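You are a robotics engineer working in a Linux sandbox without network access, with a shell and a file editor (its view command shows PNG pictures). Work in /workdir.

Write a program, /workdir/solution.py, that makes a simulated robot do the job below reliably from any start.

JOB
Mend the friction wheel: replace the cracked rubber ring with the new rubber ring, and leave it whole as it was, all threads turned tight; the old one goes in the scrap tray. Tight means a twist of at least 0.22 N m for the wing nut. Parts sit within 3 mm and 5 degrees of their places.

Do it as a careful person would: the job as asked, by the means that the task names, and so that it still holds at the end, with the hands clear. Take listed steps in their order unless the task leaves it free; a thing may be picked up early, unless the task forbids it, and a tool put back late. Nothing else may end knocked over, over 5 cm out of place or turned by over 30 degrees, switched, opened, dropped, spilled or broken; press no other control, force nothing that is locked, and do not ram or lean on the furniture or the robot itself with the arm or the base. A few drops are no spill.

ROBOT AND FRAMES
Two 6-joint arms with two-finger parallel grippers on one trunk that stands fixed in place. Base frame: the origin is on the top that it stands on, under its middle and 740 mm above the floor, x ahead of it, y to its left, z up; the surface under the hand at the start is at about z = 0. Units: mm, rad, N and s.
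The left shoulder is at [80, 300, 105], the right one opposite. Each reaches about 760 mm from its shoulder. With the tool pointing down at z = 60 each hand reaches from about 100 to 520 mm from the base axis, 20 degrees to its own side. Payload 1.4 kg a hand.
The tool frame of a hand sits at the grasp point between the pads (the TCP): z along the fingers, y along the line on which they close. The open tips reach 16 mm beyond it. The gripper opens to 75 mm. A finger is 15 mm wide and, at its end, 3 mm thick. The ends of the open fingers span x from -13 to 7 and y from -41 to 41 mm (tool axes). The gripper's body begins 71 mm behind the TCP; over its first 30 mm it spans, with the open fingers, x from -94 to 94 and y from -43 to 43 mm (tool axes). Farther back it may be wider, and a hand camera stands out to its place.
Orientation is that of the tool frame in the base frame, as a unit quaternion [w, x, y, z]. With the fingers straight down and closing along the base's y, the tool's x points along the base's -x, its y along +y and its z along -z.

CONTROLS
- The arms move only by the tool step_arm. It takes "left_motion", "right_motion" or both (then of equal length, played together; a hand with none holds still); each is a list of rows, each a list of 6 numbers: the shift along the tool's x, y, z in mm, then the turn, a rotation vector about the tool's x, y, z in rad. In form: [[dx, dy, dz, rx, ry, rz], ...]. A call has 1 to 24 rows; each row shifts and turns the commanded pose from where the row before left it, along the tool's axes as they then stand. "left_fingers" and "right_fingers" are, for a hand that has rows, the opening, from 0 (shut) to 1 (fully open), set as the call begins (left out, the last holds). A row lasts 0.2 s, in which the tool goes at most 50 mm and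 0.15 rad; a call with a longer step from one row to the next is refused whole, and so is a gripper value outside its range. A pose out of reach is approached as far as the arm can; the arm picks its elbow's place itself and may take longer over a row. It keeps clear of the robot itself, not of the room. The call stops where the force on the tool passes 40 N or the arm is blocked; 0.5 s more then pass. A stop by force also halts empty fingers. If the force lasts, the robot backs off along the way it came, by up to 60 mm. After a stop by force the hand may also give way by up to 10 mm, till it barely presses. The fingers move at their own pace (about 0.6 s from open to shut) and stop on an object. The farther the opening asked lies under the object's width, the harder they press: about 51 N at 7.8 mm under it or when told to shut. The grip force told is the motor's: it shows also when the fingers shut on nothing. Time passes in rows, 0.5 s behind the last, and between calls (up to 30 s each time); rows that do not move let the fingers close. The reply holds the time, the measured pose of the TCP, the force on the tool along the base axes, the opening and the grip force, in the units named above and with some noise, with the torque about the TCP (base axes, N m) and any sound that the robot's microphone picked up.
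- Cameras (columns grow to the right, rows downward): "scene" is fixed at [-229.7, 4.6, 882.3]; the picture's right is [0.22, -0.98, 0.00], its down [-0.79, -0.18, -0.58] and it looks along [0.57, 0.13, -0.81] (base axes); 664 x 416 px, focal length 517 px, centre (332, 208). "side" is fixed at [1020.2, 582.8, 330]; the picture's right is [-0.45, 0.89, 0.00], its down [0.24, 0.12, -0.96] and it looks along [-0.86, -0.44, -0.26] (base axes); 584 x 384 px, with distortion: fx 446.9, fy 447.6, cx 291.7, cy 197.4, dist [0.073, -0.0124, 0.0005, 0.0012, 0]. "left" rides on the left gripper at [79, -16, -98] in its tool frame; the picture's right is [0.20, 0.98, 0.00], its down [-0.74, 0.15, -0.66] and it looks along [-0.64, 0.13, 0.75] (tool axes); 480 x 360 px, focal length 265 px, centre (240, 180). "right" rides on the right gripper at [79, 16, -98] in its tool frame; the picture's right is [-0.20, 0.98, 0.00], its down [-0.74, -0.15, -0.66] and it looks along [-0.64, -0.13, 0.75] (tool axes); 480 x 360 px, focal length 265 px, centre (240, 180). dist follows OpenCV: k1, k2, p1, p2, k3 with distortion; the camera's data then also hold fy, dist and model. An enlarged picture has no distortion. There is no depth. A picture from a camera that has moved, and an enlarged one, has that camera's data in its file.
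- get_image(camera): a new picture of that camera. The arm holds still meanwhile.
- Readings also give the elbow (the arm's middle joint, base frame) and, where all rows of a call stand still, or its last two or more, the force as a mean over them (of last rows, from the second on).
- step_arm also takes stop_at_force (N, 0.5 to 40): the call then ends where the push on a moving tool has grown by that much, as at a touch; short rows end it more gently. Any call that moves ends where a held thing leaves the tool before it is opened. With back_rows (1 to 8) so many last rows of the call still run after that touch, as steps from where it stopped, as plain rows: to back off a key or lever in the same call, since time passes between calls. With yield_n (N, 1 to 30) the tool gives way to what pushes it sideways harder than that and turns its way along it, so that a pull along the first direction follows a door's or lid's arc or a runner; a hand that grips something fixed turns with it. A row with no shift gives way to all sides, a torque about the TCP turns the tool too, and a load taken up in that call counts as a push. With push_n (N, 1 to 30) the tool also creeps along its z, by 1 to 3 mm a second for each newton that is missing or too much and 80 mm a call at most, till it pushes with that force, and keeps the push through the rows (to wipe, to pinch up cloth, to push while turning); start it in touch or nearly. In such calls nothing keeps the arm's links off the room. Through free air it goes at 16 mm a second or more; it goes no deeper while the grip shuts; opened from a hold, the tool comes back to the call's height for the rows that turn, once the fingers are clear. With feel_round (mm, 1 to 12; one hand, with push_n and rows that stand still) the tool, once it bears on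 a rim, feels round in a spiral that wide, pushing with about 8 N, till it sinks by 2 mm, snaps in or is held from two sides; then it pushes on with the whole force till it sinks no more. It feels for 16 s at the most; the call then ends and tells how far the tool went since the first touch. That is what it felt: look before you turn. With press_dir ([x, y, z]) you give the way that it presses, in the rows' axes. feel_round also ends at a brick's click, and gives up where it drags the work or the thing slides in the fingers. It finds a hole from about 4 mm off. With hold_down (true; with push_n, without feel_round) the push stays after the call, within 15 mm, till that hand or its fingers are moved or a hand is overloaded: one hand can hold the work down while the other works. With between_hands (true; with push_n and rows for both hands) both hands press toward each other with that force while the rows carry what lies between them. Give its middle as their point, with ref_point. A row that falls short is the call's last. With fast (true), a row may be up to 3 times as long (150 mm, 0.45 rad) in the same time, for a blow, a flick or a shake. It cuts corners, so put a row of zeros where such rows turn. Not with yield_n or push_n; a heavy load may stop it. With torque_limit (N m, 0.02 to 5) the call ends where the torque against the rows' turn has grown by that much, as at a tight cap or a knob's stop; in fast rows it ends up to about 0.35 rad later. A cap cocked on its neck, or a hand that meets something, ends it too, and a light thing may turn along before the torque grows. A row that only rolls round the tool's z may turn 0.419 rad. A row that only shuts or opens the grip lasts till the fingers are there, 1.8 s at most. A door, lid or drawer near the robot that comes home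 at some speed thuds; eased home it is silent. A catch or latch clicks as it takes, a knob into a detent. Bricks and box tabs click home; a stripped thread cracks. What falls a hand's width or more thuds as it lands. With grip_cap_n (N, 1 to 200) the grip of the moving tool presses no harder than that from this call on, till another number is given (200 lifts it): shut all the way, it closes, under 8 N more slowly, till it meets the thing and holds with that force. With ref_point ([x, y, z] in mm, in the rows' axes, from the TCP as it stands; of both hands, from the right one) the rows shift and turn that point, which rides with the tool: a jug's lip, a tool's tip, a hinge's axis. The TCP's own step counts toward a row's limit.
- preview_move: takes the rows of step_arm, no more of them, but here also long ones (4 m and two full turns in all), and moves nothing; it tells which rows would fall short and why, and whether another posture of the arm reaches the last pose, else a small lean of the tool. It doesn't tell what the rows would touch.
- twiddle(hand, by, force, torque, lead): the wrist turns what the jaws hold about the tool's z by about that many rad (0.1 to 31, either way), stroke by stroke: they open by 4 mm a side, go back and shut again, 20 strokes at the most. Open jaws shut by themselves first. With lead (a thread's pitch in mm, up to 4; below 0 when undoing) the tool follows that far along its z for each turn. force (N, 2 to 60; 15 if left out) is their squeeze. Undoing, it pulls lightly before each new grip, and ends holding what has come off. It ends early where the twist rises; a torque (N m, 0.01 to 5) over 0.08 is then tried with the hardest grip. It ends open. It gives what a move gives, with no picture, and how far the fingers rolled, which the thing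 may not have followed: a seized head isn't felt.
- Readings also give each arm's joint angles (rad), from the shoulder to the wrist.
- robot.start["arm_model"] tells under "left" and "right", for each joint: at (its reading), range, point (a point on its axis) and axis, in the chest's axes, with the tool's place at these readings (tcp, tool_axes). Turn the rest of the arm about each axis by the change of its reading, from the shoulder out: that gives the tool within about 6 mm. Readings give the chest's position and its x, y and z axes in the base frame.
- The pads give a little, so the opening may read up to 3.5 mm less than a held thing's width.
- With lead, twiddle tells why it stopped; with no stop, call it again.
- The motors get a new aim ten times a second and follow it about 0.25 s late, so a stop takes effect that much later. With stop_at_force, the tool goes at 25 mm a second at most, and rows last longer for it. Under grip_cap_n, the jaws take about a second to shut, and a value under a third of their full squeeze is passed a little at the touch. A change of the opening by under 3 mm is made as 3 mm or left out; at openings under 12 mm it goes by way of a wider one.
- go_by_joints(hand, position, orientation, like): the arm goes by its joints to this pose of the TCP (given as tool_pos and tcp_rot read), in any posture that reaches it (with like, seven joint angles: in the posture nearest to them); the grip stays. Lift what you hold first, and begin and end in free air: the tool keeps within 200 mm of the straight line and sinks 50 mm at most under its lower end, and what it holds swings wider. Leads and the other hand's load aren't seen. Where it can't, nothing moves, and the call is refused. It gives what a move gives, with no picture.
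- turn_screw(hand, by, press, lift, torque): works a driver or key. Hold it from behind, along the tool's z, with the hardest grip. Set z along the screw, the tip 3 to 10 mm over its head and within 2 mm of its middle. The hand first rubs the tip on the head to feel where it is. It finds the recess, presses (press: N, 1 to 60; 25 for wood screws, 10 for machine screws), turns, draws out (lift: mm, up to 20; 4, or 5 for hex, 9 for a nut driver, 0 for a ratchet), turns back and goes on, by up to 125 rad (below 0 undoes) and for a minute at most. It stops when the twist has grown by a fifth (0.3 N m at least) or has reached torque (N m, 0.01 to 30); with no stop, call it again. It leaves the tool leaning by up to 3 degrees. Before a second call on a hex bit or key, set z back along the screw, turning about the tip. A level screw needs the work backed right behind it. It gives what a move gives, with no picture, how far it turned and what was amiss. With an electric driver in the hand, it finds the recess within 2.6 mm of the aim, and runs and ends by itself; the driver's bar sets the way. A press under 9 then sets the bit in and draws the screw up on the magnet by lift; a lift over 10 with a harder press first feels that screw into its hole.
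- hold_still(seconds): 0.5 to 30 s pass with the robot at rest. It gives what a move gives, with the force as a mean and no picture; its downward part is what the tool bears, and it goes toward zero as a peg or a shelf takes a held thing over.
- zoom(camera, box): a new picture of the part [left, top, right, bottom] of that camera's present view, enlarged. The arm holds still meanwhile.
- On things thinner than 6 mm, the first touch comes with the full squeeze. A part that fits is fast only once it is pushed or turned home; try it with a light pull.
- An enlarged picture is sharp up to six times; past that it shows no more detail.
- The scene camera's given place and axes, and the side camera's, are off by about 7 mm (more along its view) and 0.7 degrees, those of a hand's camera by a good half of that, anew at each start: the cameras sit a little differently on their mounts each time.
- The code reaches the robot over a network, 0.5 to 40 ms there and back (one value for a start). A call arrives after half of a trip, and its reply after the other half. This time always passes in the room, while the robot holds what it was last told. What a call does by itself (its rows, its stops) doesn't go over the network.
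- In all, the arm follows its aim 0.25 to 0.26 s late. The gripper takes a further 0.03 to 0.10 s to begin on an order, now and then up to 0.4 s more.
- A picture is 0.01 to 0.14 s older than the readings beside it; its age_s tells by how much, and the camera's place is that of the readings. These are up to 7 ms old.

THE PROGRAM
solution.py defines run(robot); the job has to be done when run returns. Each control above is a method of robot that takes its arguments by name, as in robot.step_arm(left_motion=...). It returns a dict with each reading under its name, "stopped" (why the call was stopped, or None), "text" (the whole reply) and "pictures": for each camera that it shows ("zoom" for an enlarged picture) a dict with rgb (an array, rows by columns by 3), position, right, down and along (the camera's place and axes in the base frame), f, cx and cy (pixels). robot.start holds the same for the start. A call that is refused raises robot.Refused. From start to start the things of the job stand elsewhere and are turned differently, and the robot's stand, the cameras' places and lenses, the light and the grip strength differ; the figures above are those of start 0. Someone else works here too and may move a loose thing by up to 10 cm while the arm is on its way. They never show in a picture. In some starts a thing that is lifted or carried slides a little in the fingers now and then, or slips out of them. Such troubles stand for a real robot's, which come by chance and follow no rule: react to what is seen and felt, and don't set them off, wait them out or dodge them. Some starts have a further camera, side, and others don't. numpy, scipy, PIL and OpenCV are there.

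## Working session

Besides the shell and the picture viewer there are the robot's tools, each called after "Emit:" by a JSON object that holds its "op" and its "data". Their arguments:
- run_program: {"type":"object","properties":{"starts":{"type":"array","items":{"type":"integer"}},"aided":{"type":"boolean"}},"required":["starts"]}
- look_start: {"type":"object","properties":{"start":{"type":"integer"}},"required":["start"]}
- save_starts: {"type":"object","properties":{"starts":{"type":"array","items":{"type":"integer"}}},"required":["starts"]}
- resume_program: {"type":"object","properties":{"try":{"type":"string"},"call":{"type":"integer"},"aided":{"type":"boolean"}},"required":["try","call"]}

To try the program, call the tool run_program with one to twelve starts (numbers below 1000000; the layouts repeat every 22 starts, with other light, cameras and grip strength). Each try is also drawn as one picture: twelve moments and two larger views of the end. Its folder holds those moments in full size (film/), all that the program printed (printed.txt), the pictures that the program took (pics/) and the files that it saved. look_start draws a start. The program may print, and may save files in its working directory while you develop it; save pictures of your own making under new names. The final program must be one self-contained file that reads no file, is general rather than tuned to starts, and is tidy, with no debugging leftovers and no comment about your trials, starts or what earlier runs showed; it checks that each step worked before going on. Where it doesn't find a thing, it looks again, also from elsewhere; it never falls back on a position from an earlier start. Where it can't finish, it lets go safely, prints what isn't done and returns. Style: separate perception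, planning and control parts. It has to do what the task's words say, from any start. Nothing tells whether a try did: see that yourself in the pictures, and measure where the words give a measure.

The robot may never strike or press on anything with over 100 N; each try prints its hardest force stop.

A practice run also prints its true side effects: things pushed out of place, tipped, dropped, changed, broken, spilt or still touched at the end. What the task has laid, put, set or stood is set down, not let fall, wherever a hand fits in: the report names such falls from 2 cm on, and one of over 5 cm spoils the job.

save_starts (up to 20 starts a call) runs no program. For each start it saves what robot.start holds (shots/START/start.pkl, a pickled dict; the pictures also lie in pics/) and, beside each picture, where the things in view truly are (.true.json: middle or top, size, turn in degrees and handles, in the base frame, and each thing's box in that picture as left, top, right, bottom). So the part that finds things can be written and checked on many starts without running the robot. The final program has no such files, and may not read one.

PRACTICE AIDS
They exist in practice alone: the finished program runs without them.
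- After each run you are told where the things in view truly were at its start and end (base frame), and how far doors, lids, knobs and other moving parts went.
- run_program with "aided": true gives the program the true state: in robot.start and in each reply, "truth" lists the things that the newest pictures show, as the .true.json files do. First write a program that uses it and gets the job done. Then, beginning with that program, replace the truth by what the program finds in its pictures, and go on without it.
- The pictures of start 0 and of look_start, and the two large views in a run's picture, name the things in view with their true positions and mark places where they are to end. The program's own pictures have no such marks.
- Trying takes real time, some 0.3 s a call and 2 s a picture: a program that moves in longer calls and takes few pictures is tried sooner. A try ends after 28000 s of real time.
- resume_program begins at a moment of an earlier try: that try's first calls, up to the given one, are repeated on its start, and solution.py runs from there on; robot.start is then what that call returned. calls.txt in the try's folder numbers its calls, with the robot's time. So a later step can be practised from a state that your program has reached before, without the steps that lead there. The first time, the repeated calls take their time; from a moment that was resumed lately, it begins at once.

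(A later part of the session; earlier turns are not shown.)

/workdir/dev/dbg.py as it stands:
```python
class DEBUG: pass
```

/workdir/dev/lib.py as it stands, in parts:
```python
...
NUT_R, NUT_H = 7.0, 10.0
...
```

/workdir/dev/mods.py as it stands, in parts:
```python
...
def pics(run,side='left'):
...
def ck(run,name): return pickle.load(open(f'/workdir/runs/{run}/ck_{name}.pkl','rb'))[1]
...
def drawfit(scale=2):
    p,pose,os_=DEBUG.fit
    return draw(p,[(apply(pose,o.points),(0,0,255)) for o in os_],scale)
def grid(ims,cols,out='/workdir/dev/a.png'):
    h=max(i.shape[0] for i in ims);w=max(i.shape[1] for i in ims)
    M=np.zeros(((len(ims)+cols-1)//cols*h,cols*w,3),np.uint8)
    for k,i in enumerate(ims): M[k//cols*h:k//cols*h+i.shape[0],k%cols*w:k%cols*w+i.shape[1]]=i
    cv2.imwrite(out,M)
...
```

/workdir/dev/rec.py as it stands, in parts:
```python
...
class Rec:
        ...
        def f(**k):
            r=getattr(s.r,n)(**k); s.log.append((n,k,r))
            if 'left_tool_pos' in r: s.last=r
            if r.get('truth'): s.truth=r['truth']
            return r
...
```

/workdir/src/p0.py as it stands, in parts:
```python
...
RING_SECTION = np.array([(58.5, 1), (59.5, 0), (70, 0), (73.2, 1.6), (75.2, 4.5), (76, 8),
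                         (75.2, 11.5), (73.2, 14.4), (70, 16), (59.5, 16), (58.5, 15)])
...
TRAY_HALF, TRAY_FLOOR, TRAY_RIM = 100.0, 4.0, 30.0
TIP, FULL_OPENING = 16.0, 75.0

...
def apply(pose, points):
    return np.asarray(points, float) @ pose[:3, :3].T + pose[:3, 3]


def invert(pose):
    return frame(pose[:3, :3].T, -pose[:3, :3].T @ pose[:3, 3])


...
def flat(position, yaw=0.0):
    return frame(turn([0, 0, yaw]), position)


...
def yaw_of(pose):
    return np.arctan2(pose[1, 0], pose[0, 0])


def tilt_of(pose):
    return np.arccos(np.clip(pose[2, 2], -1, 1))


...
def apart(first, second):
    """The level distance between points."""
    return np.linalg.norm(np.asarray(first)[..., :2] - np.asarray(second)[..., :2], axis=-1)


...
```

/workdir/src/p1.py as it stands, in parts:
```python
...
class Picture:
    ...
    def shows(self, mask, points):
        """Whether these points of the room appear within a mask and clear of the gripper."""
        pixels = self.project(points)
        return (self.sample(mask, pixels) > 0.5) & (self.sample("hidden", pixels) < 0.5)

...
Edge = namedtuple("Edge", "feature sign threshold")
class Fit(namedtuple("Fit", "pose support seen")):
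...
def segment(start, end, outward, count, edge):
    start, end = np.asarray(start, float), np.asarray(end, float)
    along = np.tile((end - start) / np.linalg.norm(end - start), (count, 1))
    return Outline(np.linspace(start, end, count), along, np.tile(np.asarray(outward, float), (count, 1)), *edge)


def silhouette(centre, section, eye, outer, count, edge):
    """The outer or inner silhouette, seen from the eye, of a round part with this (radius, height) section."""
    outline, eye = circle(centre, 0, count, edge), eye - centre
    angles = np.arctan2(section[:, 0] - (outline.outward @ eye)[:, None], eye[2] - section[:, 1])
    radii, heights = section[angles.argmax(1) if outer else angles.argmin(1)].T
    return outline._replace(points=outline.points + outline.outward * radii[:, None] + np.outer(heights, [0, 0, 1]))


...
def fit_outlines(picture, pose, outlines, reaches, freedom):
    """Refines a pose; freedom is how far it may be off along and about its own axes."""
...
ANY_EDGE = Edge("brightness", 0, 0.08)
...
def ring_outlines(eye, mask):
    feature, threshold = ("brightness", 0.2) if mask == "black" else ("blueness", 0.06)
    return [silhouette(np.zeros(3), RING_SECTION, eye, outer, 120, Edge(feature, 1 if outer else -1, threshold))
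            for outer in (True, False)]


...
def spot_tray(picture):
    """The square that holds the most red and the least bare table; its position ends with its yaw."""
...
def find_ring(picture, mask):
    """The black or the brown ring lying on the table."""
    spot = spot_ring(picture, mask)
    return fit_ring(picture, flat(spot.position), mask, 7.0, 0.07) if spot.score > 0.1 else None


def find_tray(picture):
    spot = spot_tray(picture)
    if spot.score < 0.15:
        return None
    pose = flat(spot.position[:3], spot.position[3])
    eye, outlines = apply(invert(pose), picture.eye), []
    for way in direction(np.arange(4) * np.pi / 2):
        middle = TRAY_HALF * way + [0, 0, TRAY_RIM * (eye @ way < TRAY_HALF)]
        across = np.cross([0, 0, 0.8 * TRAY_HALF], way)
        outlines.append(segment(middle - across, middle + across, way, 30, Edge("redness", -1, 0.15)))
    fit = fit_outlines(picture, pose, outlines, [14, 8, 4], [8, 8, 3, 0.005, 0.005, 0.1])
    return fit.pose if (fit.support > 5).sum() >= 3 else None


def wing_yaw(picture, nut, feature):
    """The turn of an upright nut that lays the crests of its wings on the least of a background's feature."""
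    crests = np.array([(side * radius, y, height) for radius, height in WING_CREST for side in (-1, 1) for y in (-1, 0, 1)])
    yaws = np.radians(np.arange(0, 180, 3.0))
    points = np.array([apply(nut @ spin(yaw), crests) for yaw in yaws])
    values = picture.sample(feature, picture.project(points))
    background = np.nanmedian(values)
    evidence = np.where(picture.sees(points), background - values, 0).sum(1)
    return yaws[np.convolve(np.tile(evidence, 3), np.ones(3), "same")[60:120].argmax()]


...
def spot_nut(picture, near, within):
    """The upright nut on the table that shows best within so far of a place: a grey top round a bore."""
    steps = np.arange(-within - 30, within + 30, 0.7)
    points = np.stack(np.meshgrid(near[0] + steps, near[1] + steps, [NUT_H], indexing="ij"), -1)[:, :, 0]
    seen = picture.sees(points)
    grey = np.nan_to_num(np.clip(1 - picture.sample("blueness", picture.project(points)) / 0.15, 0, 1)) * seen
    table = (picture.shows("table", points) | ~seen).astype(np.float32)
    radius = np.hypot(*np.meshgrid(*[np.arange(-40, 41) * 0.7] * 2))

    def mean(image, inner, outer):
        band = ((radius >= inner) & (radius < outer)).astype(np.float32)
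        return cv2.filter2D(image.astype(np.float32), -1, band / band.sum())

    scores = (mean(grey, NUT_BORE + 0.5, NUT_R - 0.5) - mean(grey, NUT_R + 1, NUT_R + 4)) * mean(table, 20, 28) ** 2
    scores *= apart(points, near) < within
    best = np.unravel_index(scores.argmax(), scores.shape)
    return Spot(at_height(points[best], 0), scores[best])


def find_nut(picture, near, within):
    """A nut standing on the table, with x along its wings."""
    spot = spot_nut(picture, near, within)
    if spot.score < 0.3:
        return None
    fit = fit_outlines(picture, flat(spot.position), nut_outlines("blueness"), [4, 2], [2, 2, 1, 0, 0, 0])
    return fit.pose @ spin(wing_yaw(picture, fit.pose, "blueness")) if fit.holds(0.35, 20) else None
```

View /workdir/dev/a.png

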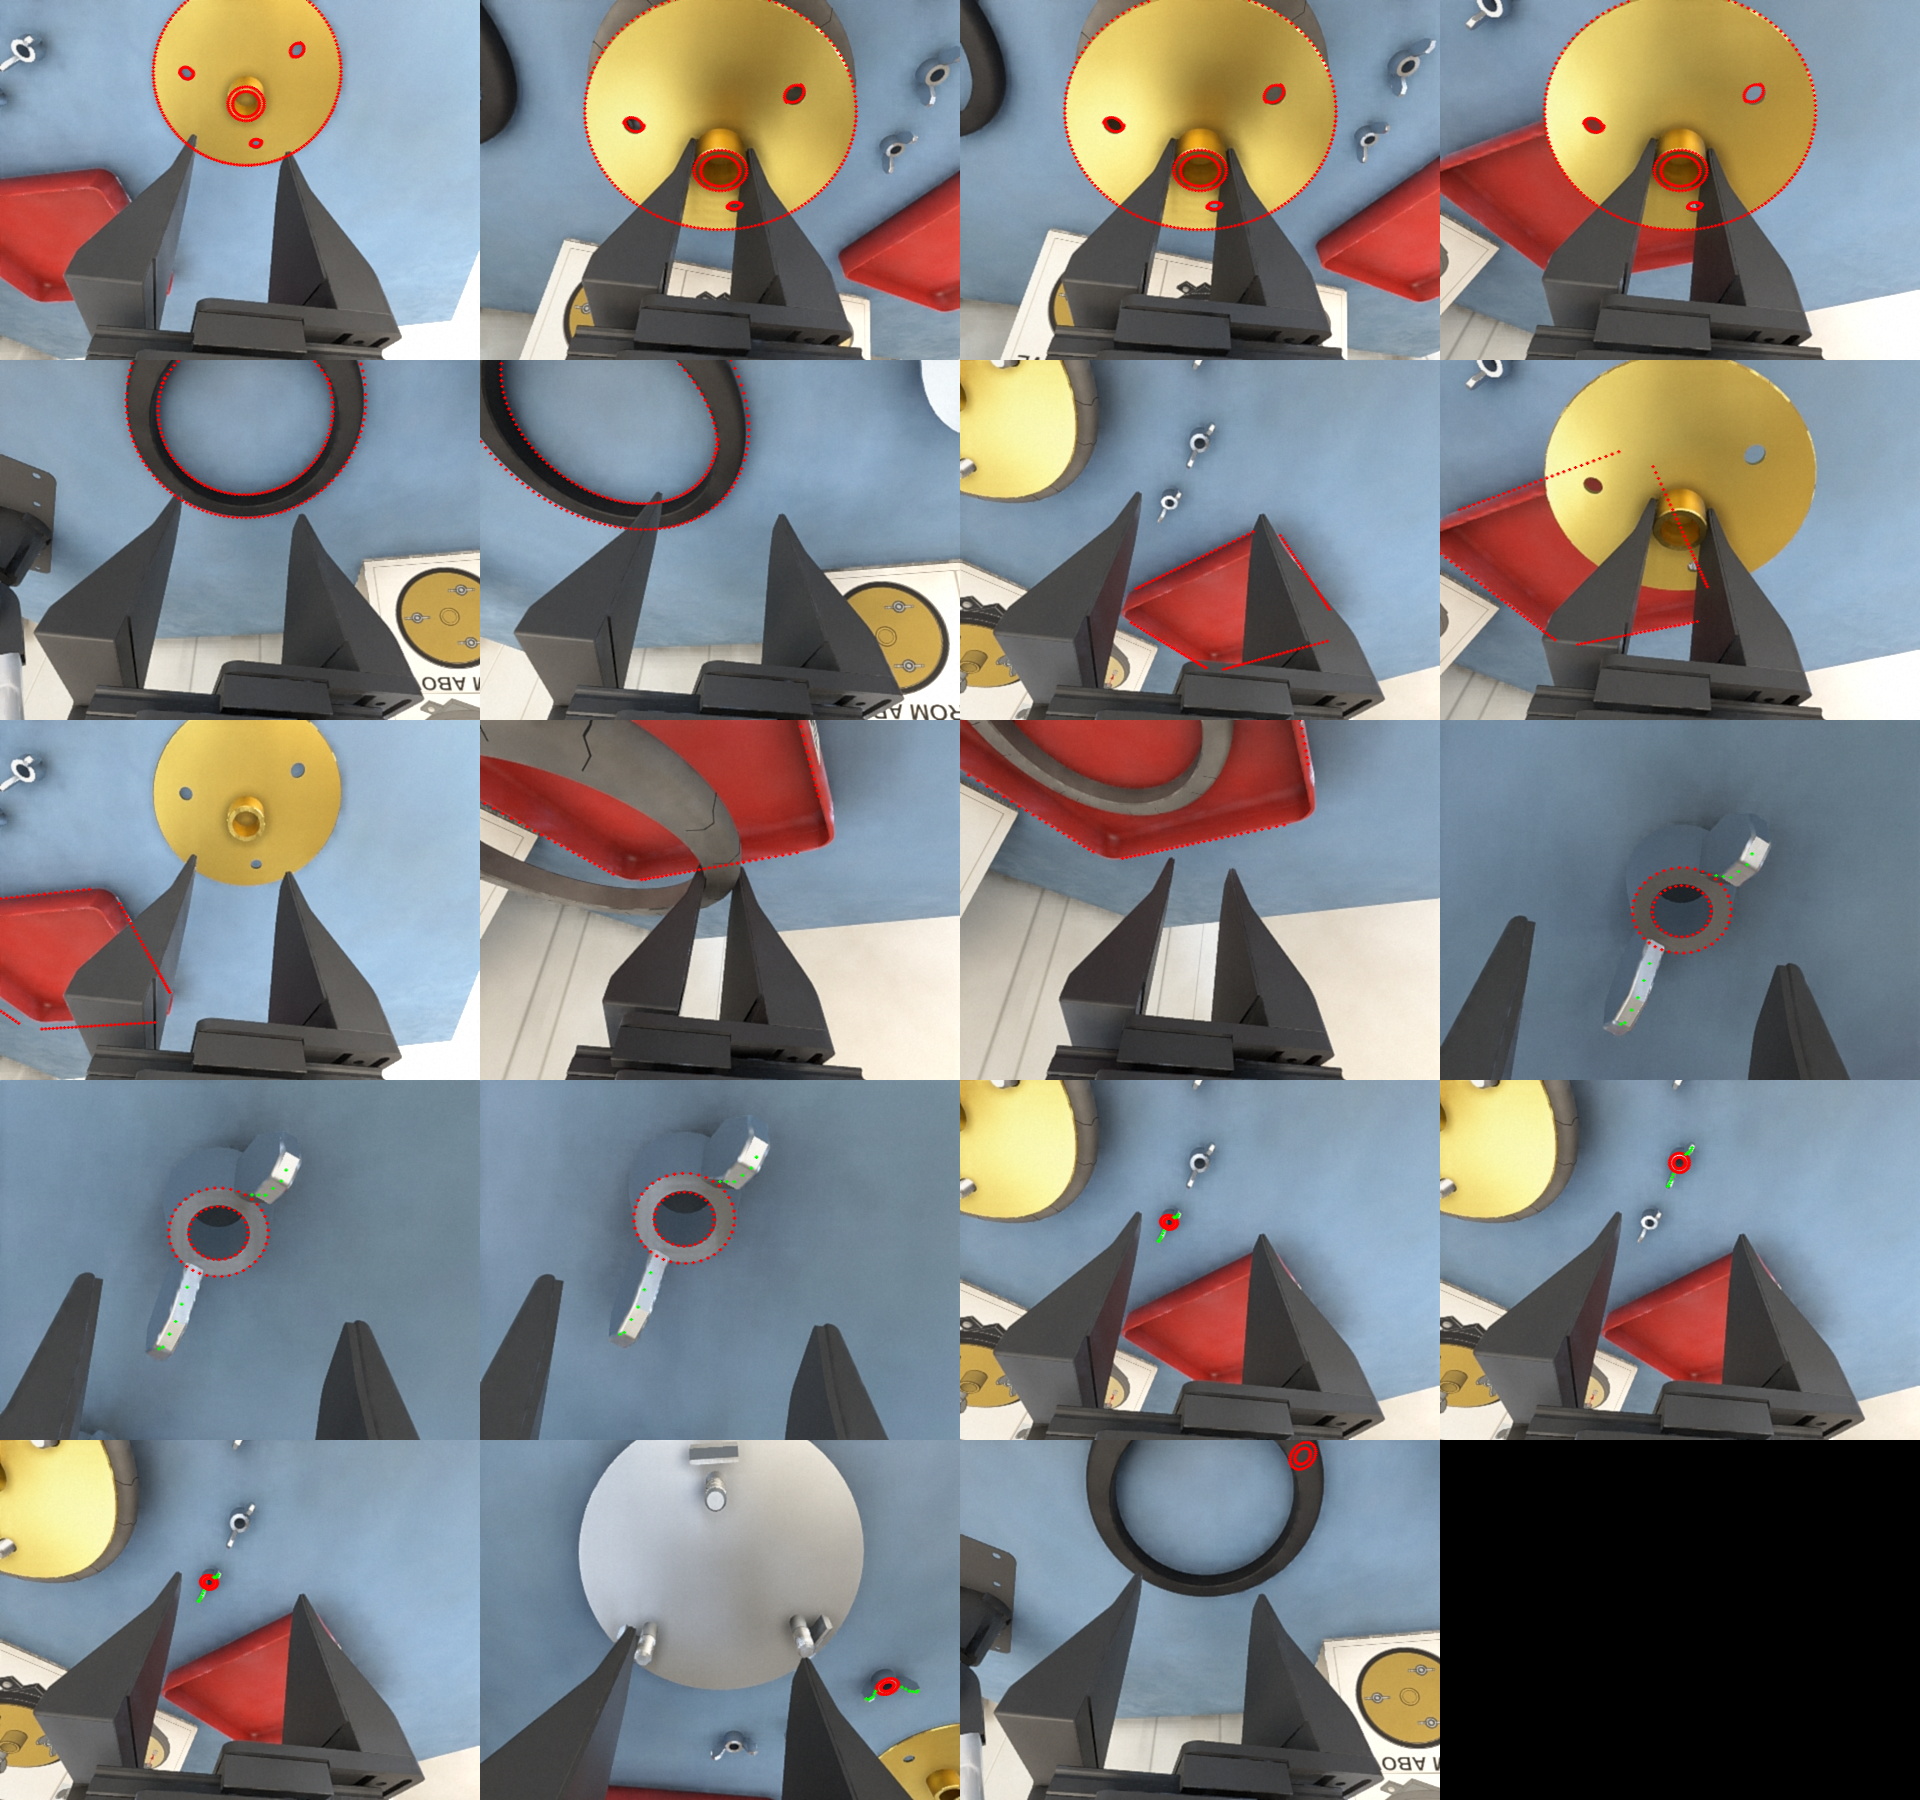

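```bash
cd /workdir; python3 - <<'EOF'
s=open('src/p1.py').read()
s=s.replace('("brightness", 0.2) if mask == "black"','("value", 0.15) if mask == "black"')
s=s.replace('''    table = (picture.shows("table", points) | ~seen).astype(np.float32)
''','''    clutter = seen & ~picture.shows("table", points)
''')
s=s.replace('''    scores = (mean(grey, NUT_BORE + 0.5, NUT_R - 0.5) - mean(grey, NUT_R + 1, NUT_R + 4)) * mean(table, 20, 28) ** 2
    scores *= apart(points, near) < within
''','''    scores = mean(grey, NUT_BORE + 0.5, NUT_R - 0.5) - mean(grey, NUT_R + 1, NUT_R + 4) - 2 * mean(clutter, 20, 28)
    scores *= (apart(points, near) < within) * mean(seen, 0, NUT_R + 4)
''')
s=s.replace("[4, 2], [2, 2, 1, 0, 0, 0])","[4, 2], [2, 2, 0, 0, 0, 0])")
open('src/p1.py','w').write(s)
EOF
cat > dev/t3.py <<'EOF'
from mods import *
A=pics('009_start14');B=pics('010_start14')
ims=[]
for k in (13,14): f=find_ring(B[k],'black');print(f[:3,3],np.degrees(tilt_of(f)))
ims.append(drawfit(2))
for p in (A[0],B[1],B[7]):
    print(spot_tray(p));find_tray(p);ims.append(drawfit(2));print(DEBUG.fit[1][:3,3])
grid(ims,2)
EOF
python3 dev/t3.py
```

```text
[198.66 -79.56   7.79] 1.7321126680631238
[200.46 -77.64   6.54] 0.850725696195456
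Spot(position=array([585.  , 255.  ,   0.  ,   0.61]), score=np.float32(0.5828152))
[589.31 268.1   -4.29]
Spot(position=array([575.  , 260.  ,   0.  ,   0.52]), score=np.float32(0.32124647))
[583.02 261.62   1.04]
Spot(position=array([610.  , 260.  ,   0.  ,   0.61]), score=np.float32(0.48049748))
[592.84 263.91  -3.18]
```

View /workdir/dev/a.png

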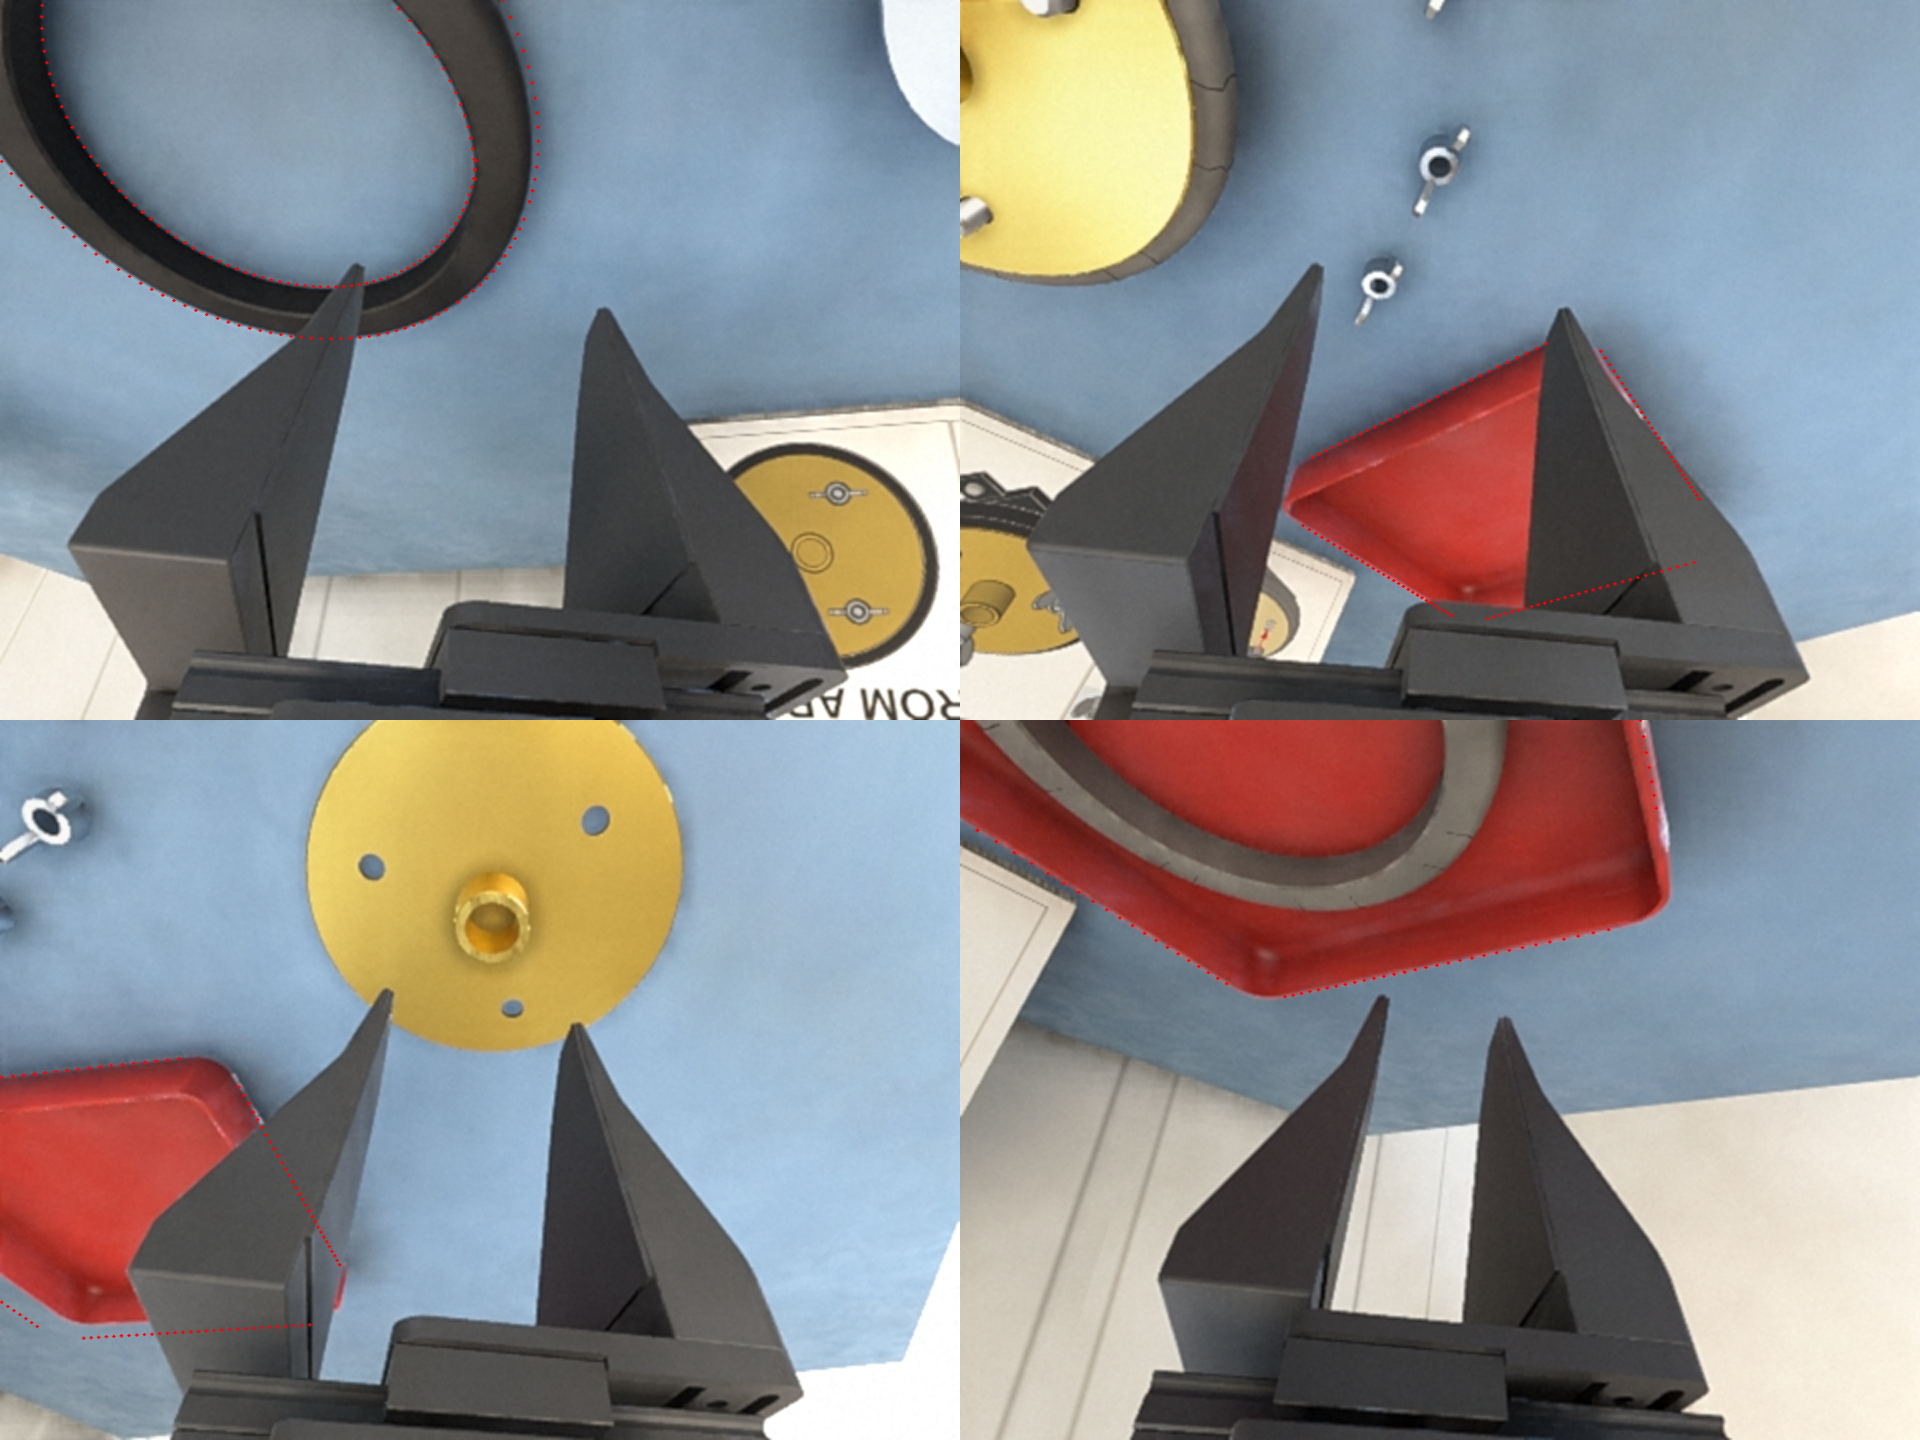

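```bash
cd /workdir; python3 - <<'EOF'
s=open('src/p1.py').read()
a=s.index("def find_tray(");b=s.index("def wing_yaw(")
s=s[:a]+'''def find_tray(picture):
    spot = spot_tray(picture)
    if spot.score < 0.15:
        return None
    pose = flat(spot.position[:3], spot.position[3])
    sides = silhouette(np.zeros(3), TRAY_SECTION, apply(invert(pose), picture.eye), True, 4, ANY_EDGE)
    outlines = [segment(middle - 75 * along, middle + 75 * along, outward, 30, Edge("redness", -1, 0.15))
                for middle, along, outward in zip(*sides[:3])]
    fit = fit_outlines(picture, pose, outlines, [20, 10, 4], [12, 12, 0, 0, 0, 0.1])
    return fit.pose if min(fit.support[::2].sum(), fit.support[1::2].sum()) >= 8 else None


'''+s[b:]
open('src/p1.py','w').write(s)
s=open('src/p0.py').read()
s=s.replace("TIP, FULL_OPENING","TRAY_SECTION = np.array([(95, 0), (TRAY_HALF, TRAY_RIM)])\nTIP, FULL_OPENING")
open('src/p0.py','w').write(s)
EOF
cat > dev/t3.py <<'EOF'
from mods import *
import mods
A=pics('009_start14');B=pics('010_start14');W=ck('010_start14','bare')['wheel']
for ri in (59,59.5,60,60.5,61):
  for ch in (0.5,1.5):
    mods.RING_SECTION[[0,1,-2,-1]]=[(ri,ch),(ri+ch,0),(ri+ch,16),(ri,16-ch)]
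    row=[]
    for k in (13,14):
        f=find_ring(B[k],'black');p,pose,o=DEBUG.fit;ft=fit_outlines(p,pose,o,[2],[.01]*3+[0,0,0]);row+=[f[:3,3],round(np.degrees(tilt_of(f)),1),ft.support,ft.seen]
    print(ri,ch,*row)
for b in (90,93,96,100):
    mods.TRAY_SECTION[0,0]=b
    print(b,[None if (f:=find_tray(p)) is None else np.r_[f[:2,3],np.degrees(yaw_of(f))].round() for p in (A[0],A[6],A[7],A[8],B[1],B[5],B[6],B[7],B[11])])
EOF
python3 dev/t3.py
```

```text
59 0.5 [198.36 -80.06   7.13] 1.3 [73 81] [81 96] [200.23 -78.21   5.95] 0.8 [26 82] [63 82]
59 1.5 [198.22 -80.01   7.11] 0.9 [72 86] [81 95] [200.33 -78.45   5.46] 0.4 [46 82] [64 82]
59.5 0.5 [198.23 -80.45   6.82] 0.7 [81 87] [81 95] [200.1  -78.87   5.2 ] 0.7 [52 82] [64 82]
59.5 1.5 [198.16 -80.45   6.39] 0.5 [81 87] [81 95] [200.23 -79.37   4.46] 0.5 [59 82] [64 82]
60 0.5 [198.28 -80.83   6.36] 0.4 [81 87] [81 95] [200.09 -79.64   4.39] 0.6 [64 81] [64 82]
60 1.5 [198.15 -80.77   6.16] 0.2 [81 86] [81 95] [200.11 -79.78   3.92] 0.8 [53 81] [64 82]
60.5 0.5 [198.22 -81.     6.36] 0.4 [82 76] [82 95] [200.07 -79.97   4.06] 0.6 [59 80] [64 82]
60.5 1.5 [198.   -80.82   6.27] 1.0 [67 45] [82 95] [200.26 -80.08   3.83] 1.1 [43 57] [65 82]
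61 0.5 [198.4  -81.14   6.82] 1.4 [82 38] [82 96] [200.55 -80.6    3.74] 0.5 [47 54] [65 82]
61 1.5 [198.11 -80.98   6.53] 1.7 [56 34] [82 95] [200.62 -80.72   3.42] 1.1 [36 51] [65 82]
90 [array([575., 266.,  34.]), array([573., 266.,  34.]), array([577., 257.,  33.]), array([577., 262.,  31.]), None, array([587., 267.,  33.]), array([587., 264.,  34.]), array([586., 266.,  33.]), array([588., 260.,  33.])]
93 [array([578., 268.,  34.]), array([575., 268.,  34.]), array([582., 256.,  34.]), array([576., 265.,  34.]), None, array([586., 268.,  34.]), array([587., 264.,  34.]), array([586., 266.,  33.]), array([590., 261.,  33.])]
96 [array([580., 269.,  34.]), array([577., 269.,  35.]), array([586., 255.,  34.]), array([579., 266.,  33.]), None, array([587., 268.,  34.]), array([588., 262.,  34.]), array([585., 267.,  34.]), array([592., 263.,  34.])]
100 [array([584., 272.,  34.]), array([580., 272.,  34.]), array([591., 254.,  34.]), array([582., 269.,  34.]), None, array([588., 266.,  33.]), array([588., 263.,  34.]), array([586., 266.,  33.]), array([598., 262.,  28.])]
```

```bash
cd /workdir && ls && ls dev src runs && cat src/p0.py
```

```text
__pycache__
dev
pics
runs
shots
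solution.py
src
start0
dev:
a.png
b.png
ba.py
build.sh
cams.py
col.py
dbg.py
dead.py
e1.py
e2.py
e3.py
e4.py
e5.py
e6.py
err.py
fba.py
fing.py
g1.py
g2.py
head.py
hull.py
kin.py
lay.py
lib.py
load.py
m0.png
m1.png
m2.png
m3.png
mods.py
mont.py
mt.py
play.py
poses.pkl
reach.py
rec.py
resp.py
t3.py
t_fine.py
t_fine2.py
t_spot.py
v1.py
vis0.py
wing.py

runs:
003_start14
004_start14
005_start1
005_start14
005_start21
005_start4
006_start14
007_start14
008_start14
009_start14
010_start14

src:
p0.py
p1.py
"""Replaces the rubber ring of the friction wheel.

One arm undoes the three wing nuts, parks them and the clamp plate on the table, lays the
cracked ring in the scrap tray, seats the new ring, and puts the plate and the nuts back.
The other arm only helps to search, and fetches the new ring if that lies out of reach.

Units are mm, rad, N and N m. A pose is a 4 x 4 matrix. The origin of a part lies in the
middle of its underside; that of the wheel lies on the table, with x towards a stud.
"""
from collections import namedtuple
from functools import cached_property

import cv2
import numpy as np
from scipy.optimize import least_squares
from scipy.spatial.transform import Rotation

# --------------------------------------------------------------------------------------
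# Dimensions
# --------------------------------------------------------------------------------------

DISC_R, DISC_TOP = 68.0, 30.0
STUD_ANGLES = np.arange(3) * 2 * np.pi / 3
STUDS = 45.0 * np.stack([np.cos(STUD_ANGLES), np.sin(STUD_ANGLES), np.zeros(3)], 1)
STUD_TOP, STUD_TOP_R, PITCH = 58.5, 3.1, 1.25
RING_R, RING_WALL_R, RING_H = 76.0, 67.2, 16.0
RING_SECTION = np.array([(58.5, 1), (59.5, 0), (70, 0), (73.2, 1.6), (75.2, 4.5), (76, 8),
                         (75.2, 11.5), (73.2, 14.4), (70, 16), (59.5, 16), (58.5, 15)])
PLATE_SEAT = DISC_TOP + RING_H
PLATE_R, PLATE_H, PLATE_EDGE, HOLE_R = 68.0, 2.5, 1.5, 4.6
HUB_R, HUB_BORE, HUB_TOP = 12.45, 9.3, 20.6
NUT_SEAT = PLATE_SEAT + PLATE_H
NUT_R, NUT_BORE, NUT_H, WING_H = 7.0, 4.2, 10.0, 19.5
WING_CREST = np.array([(8.5, 12.5), (10, 15), (11.5, 17.5), (13.2, 18.5), (15, 19.5), (16.2, 18.5)])
TRAY_HALF, TRAY_FLOOR, TRAY_RIM = 100.0, 4.0, 30.0
TRAY_SECTION = np.array([(95, 0), (TRAY_HALF, TRAY_RIM)])
TIP, FULL_OPENING = 16.0, 75.0


# --------------------------------------------------------------------------------------
# Geometry
# --------------------------------------------------------------------------------------

def frame(rotation, position):
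    pose = np.eye(4)
    pose[:3, :3], pose[:3, 3] = rotation, position
    return pose


def apply(pose, points):
    return np.asarray(points, float) @ pose[:3, :3].T + pose[:3, 3]


def invert(pose):
    return frame(pose[:3, :3].T, -pose[:3, :3].T @ pose[:3, 3])


def turn(vector):
    return cv2.Rodrigues(np.asarray(vector, float))[0]


def from_step(step):
    return frame(turn(step[3:6]), step[:3])


def to_step(pose):
    return np.r_[pose[:3, 3], Rotation.from_matrix(pose[:3, :3]).as_rotvec()]


def shift(x=0.0, y=0.0, z=0.0):
    return frame(np.eye(3), [x, y, z])


def spin(angle):
    return frame(turn([0, 0, angle]), [0, 0, 0])


def flat(position, yaw=0.0):
    return frame(turn([0, 0, yaw]), position)


def at_height(point, height):
    return np.array([point[0], point[1], height], float)


def tool_down(position, heading, lean=0.0):
    """A tool that points down, its camera facing the heading and its fingers leaning that way."""
    return frame(turn([0, 0, heading]) @ turn([0, -lean, 0]) @ np.diag([-1.0, 1.0, -1.0]), position)


def yaw_of(pose):
    return np.arctan2(pose[1, 0], pose[0, 0])


def tilt_of(pose):
    return np.arccos(np.clip(pose[2, 2], -1, 1))


def heading_of(tool):
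    return np.arctan2(-tool[0, 1], tool[1, 1])


def wrap(angle, period=2 * np.pi):
    return (angle + period / 2) % period - period / 2


def direction(angle):
    return np.stack([np.cos(angle), np.sin(angle), np.zeros_like(angle)], -1)


def apart(first, second):
    """The level distance between points."""
    return np.linalg.norm(np.asarray(first)[..., :2] - np.asarray(second)[..., :2], axis=-1)


def orthonormal(matrix):
    u, _, v = np.linalg.svd(matrix)
    return u @ v
```

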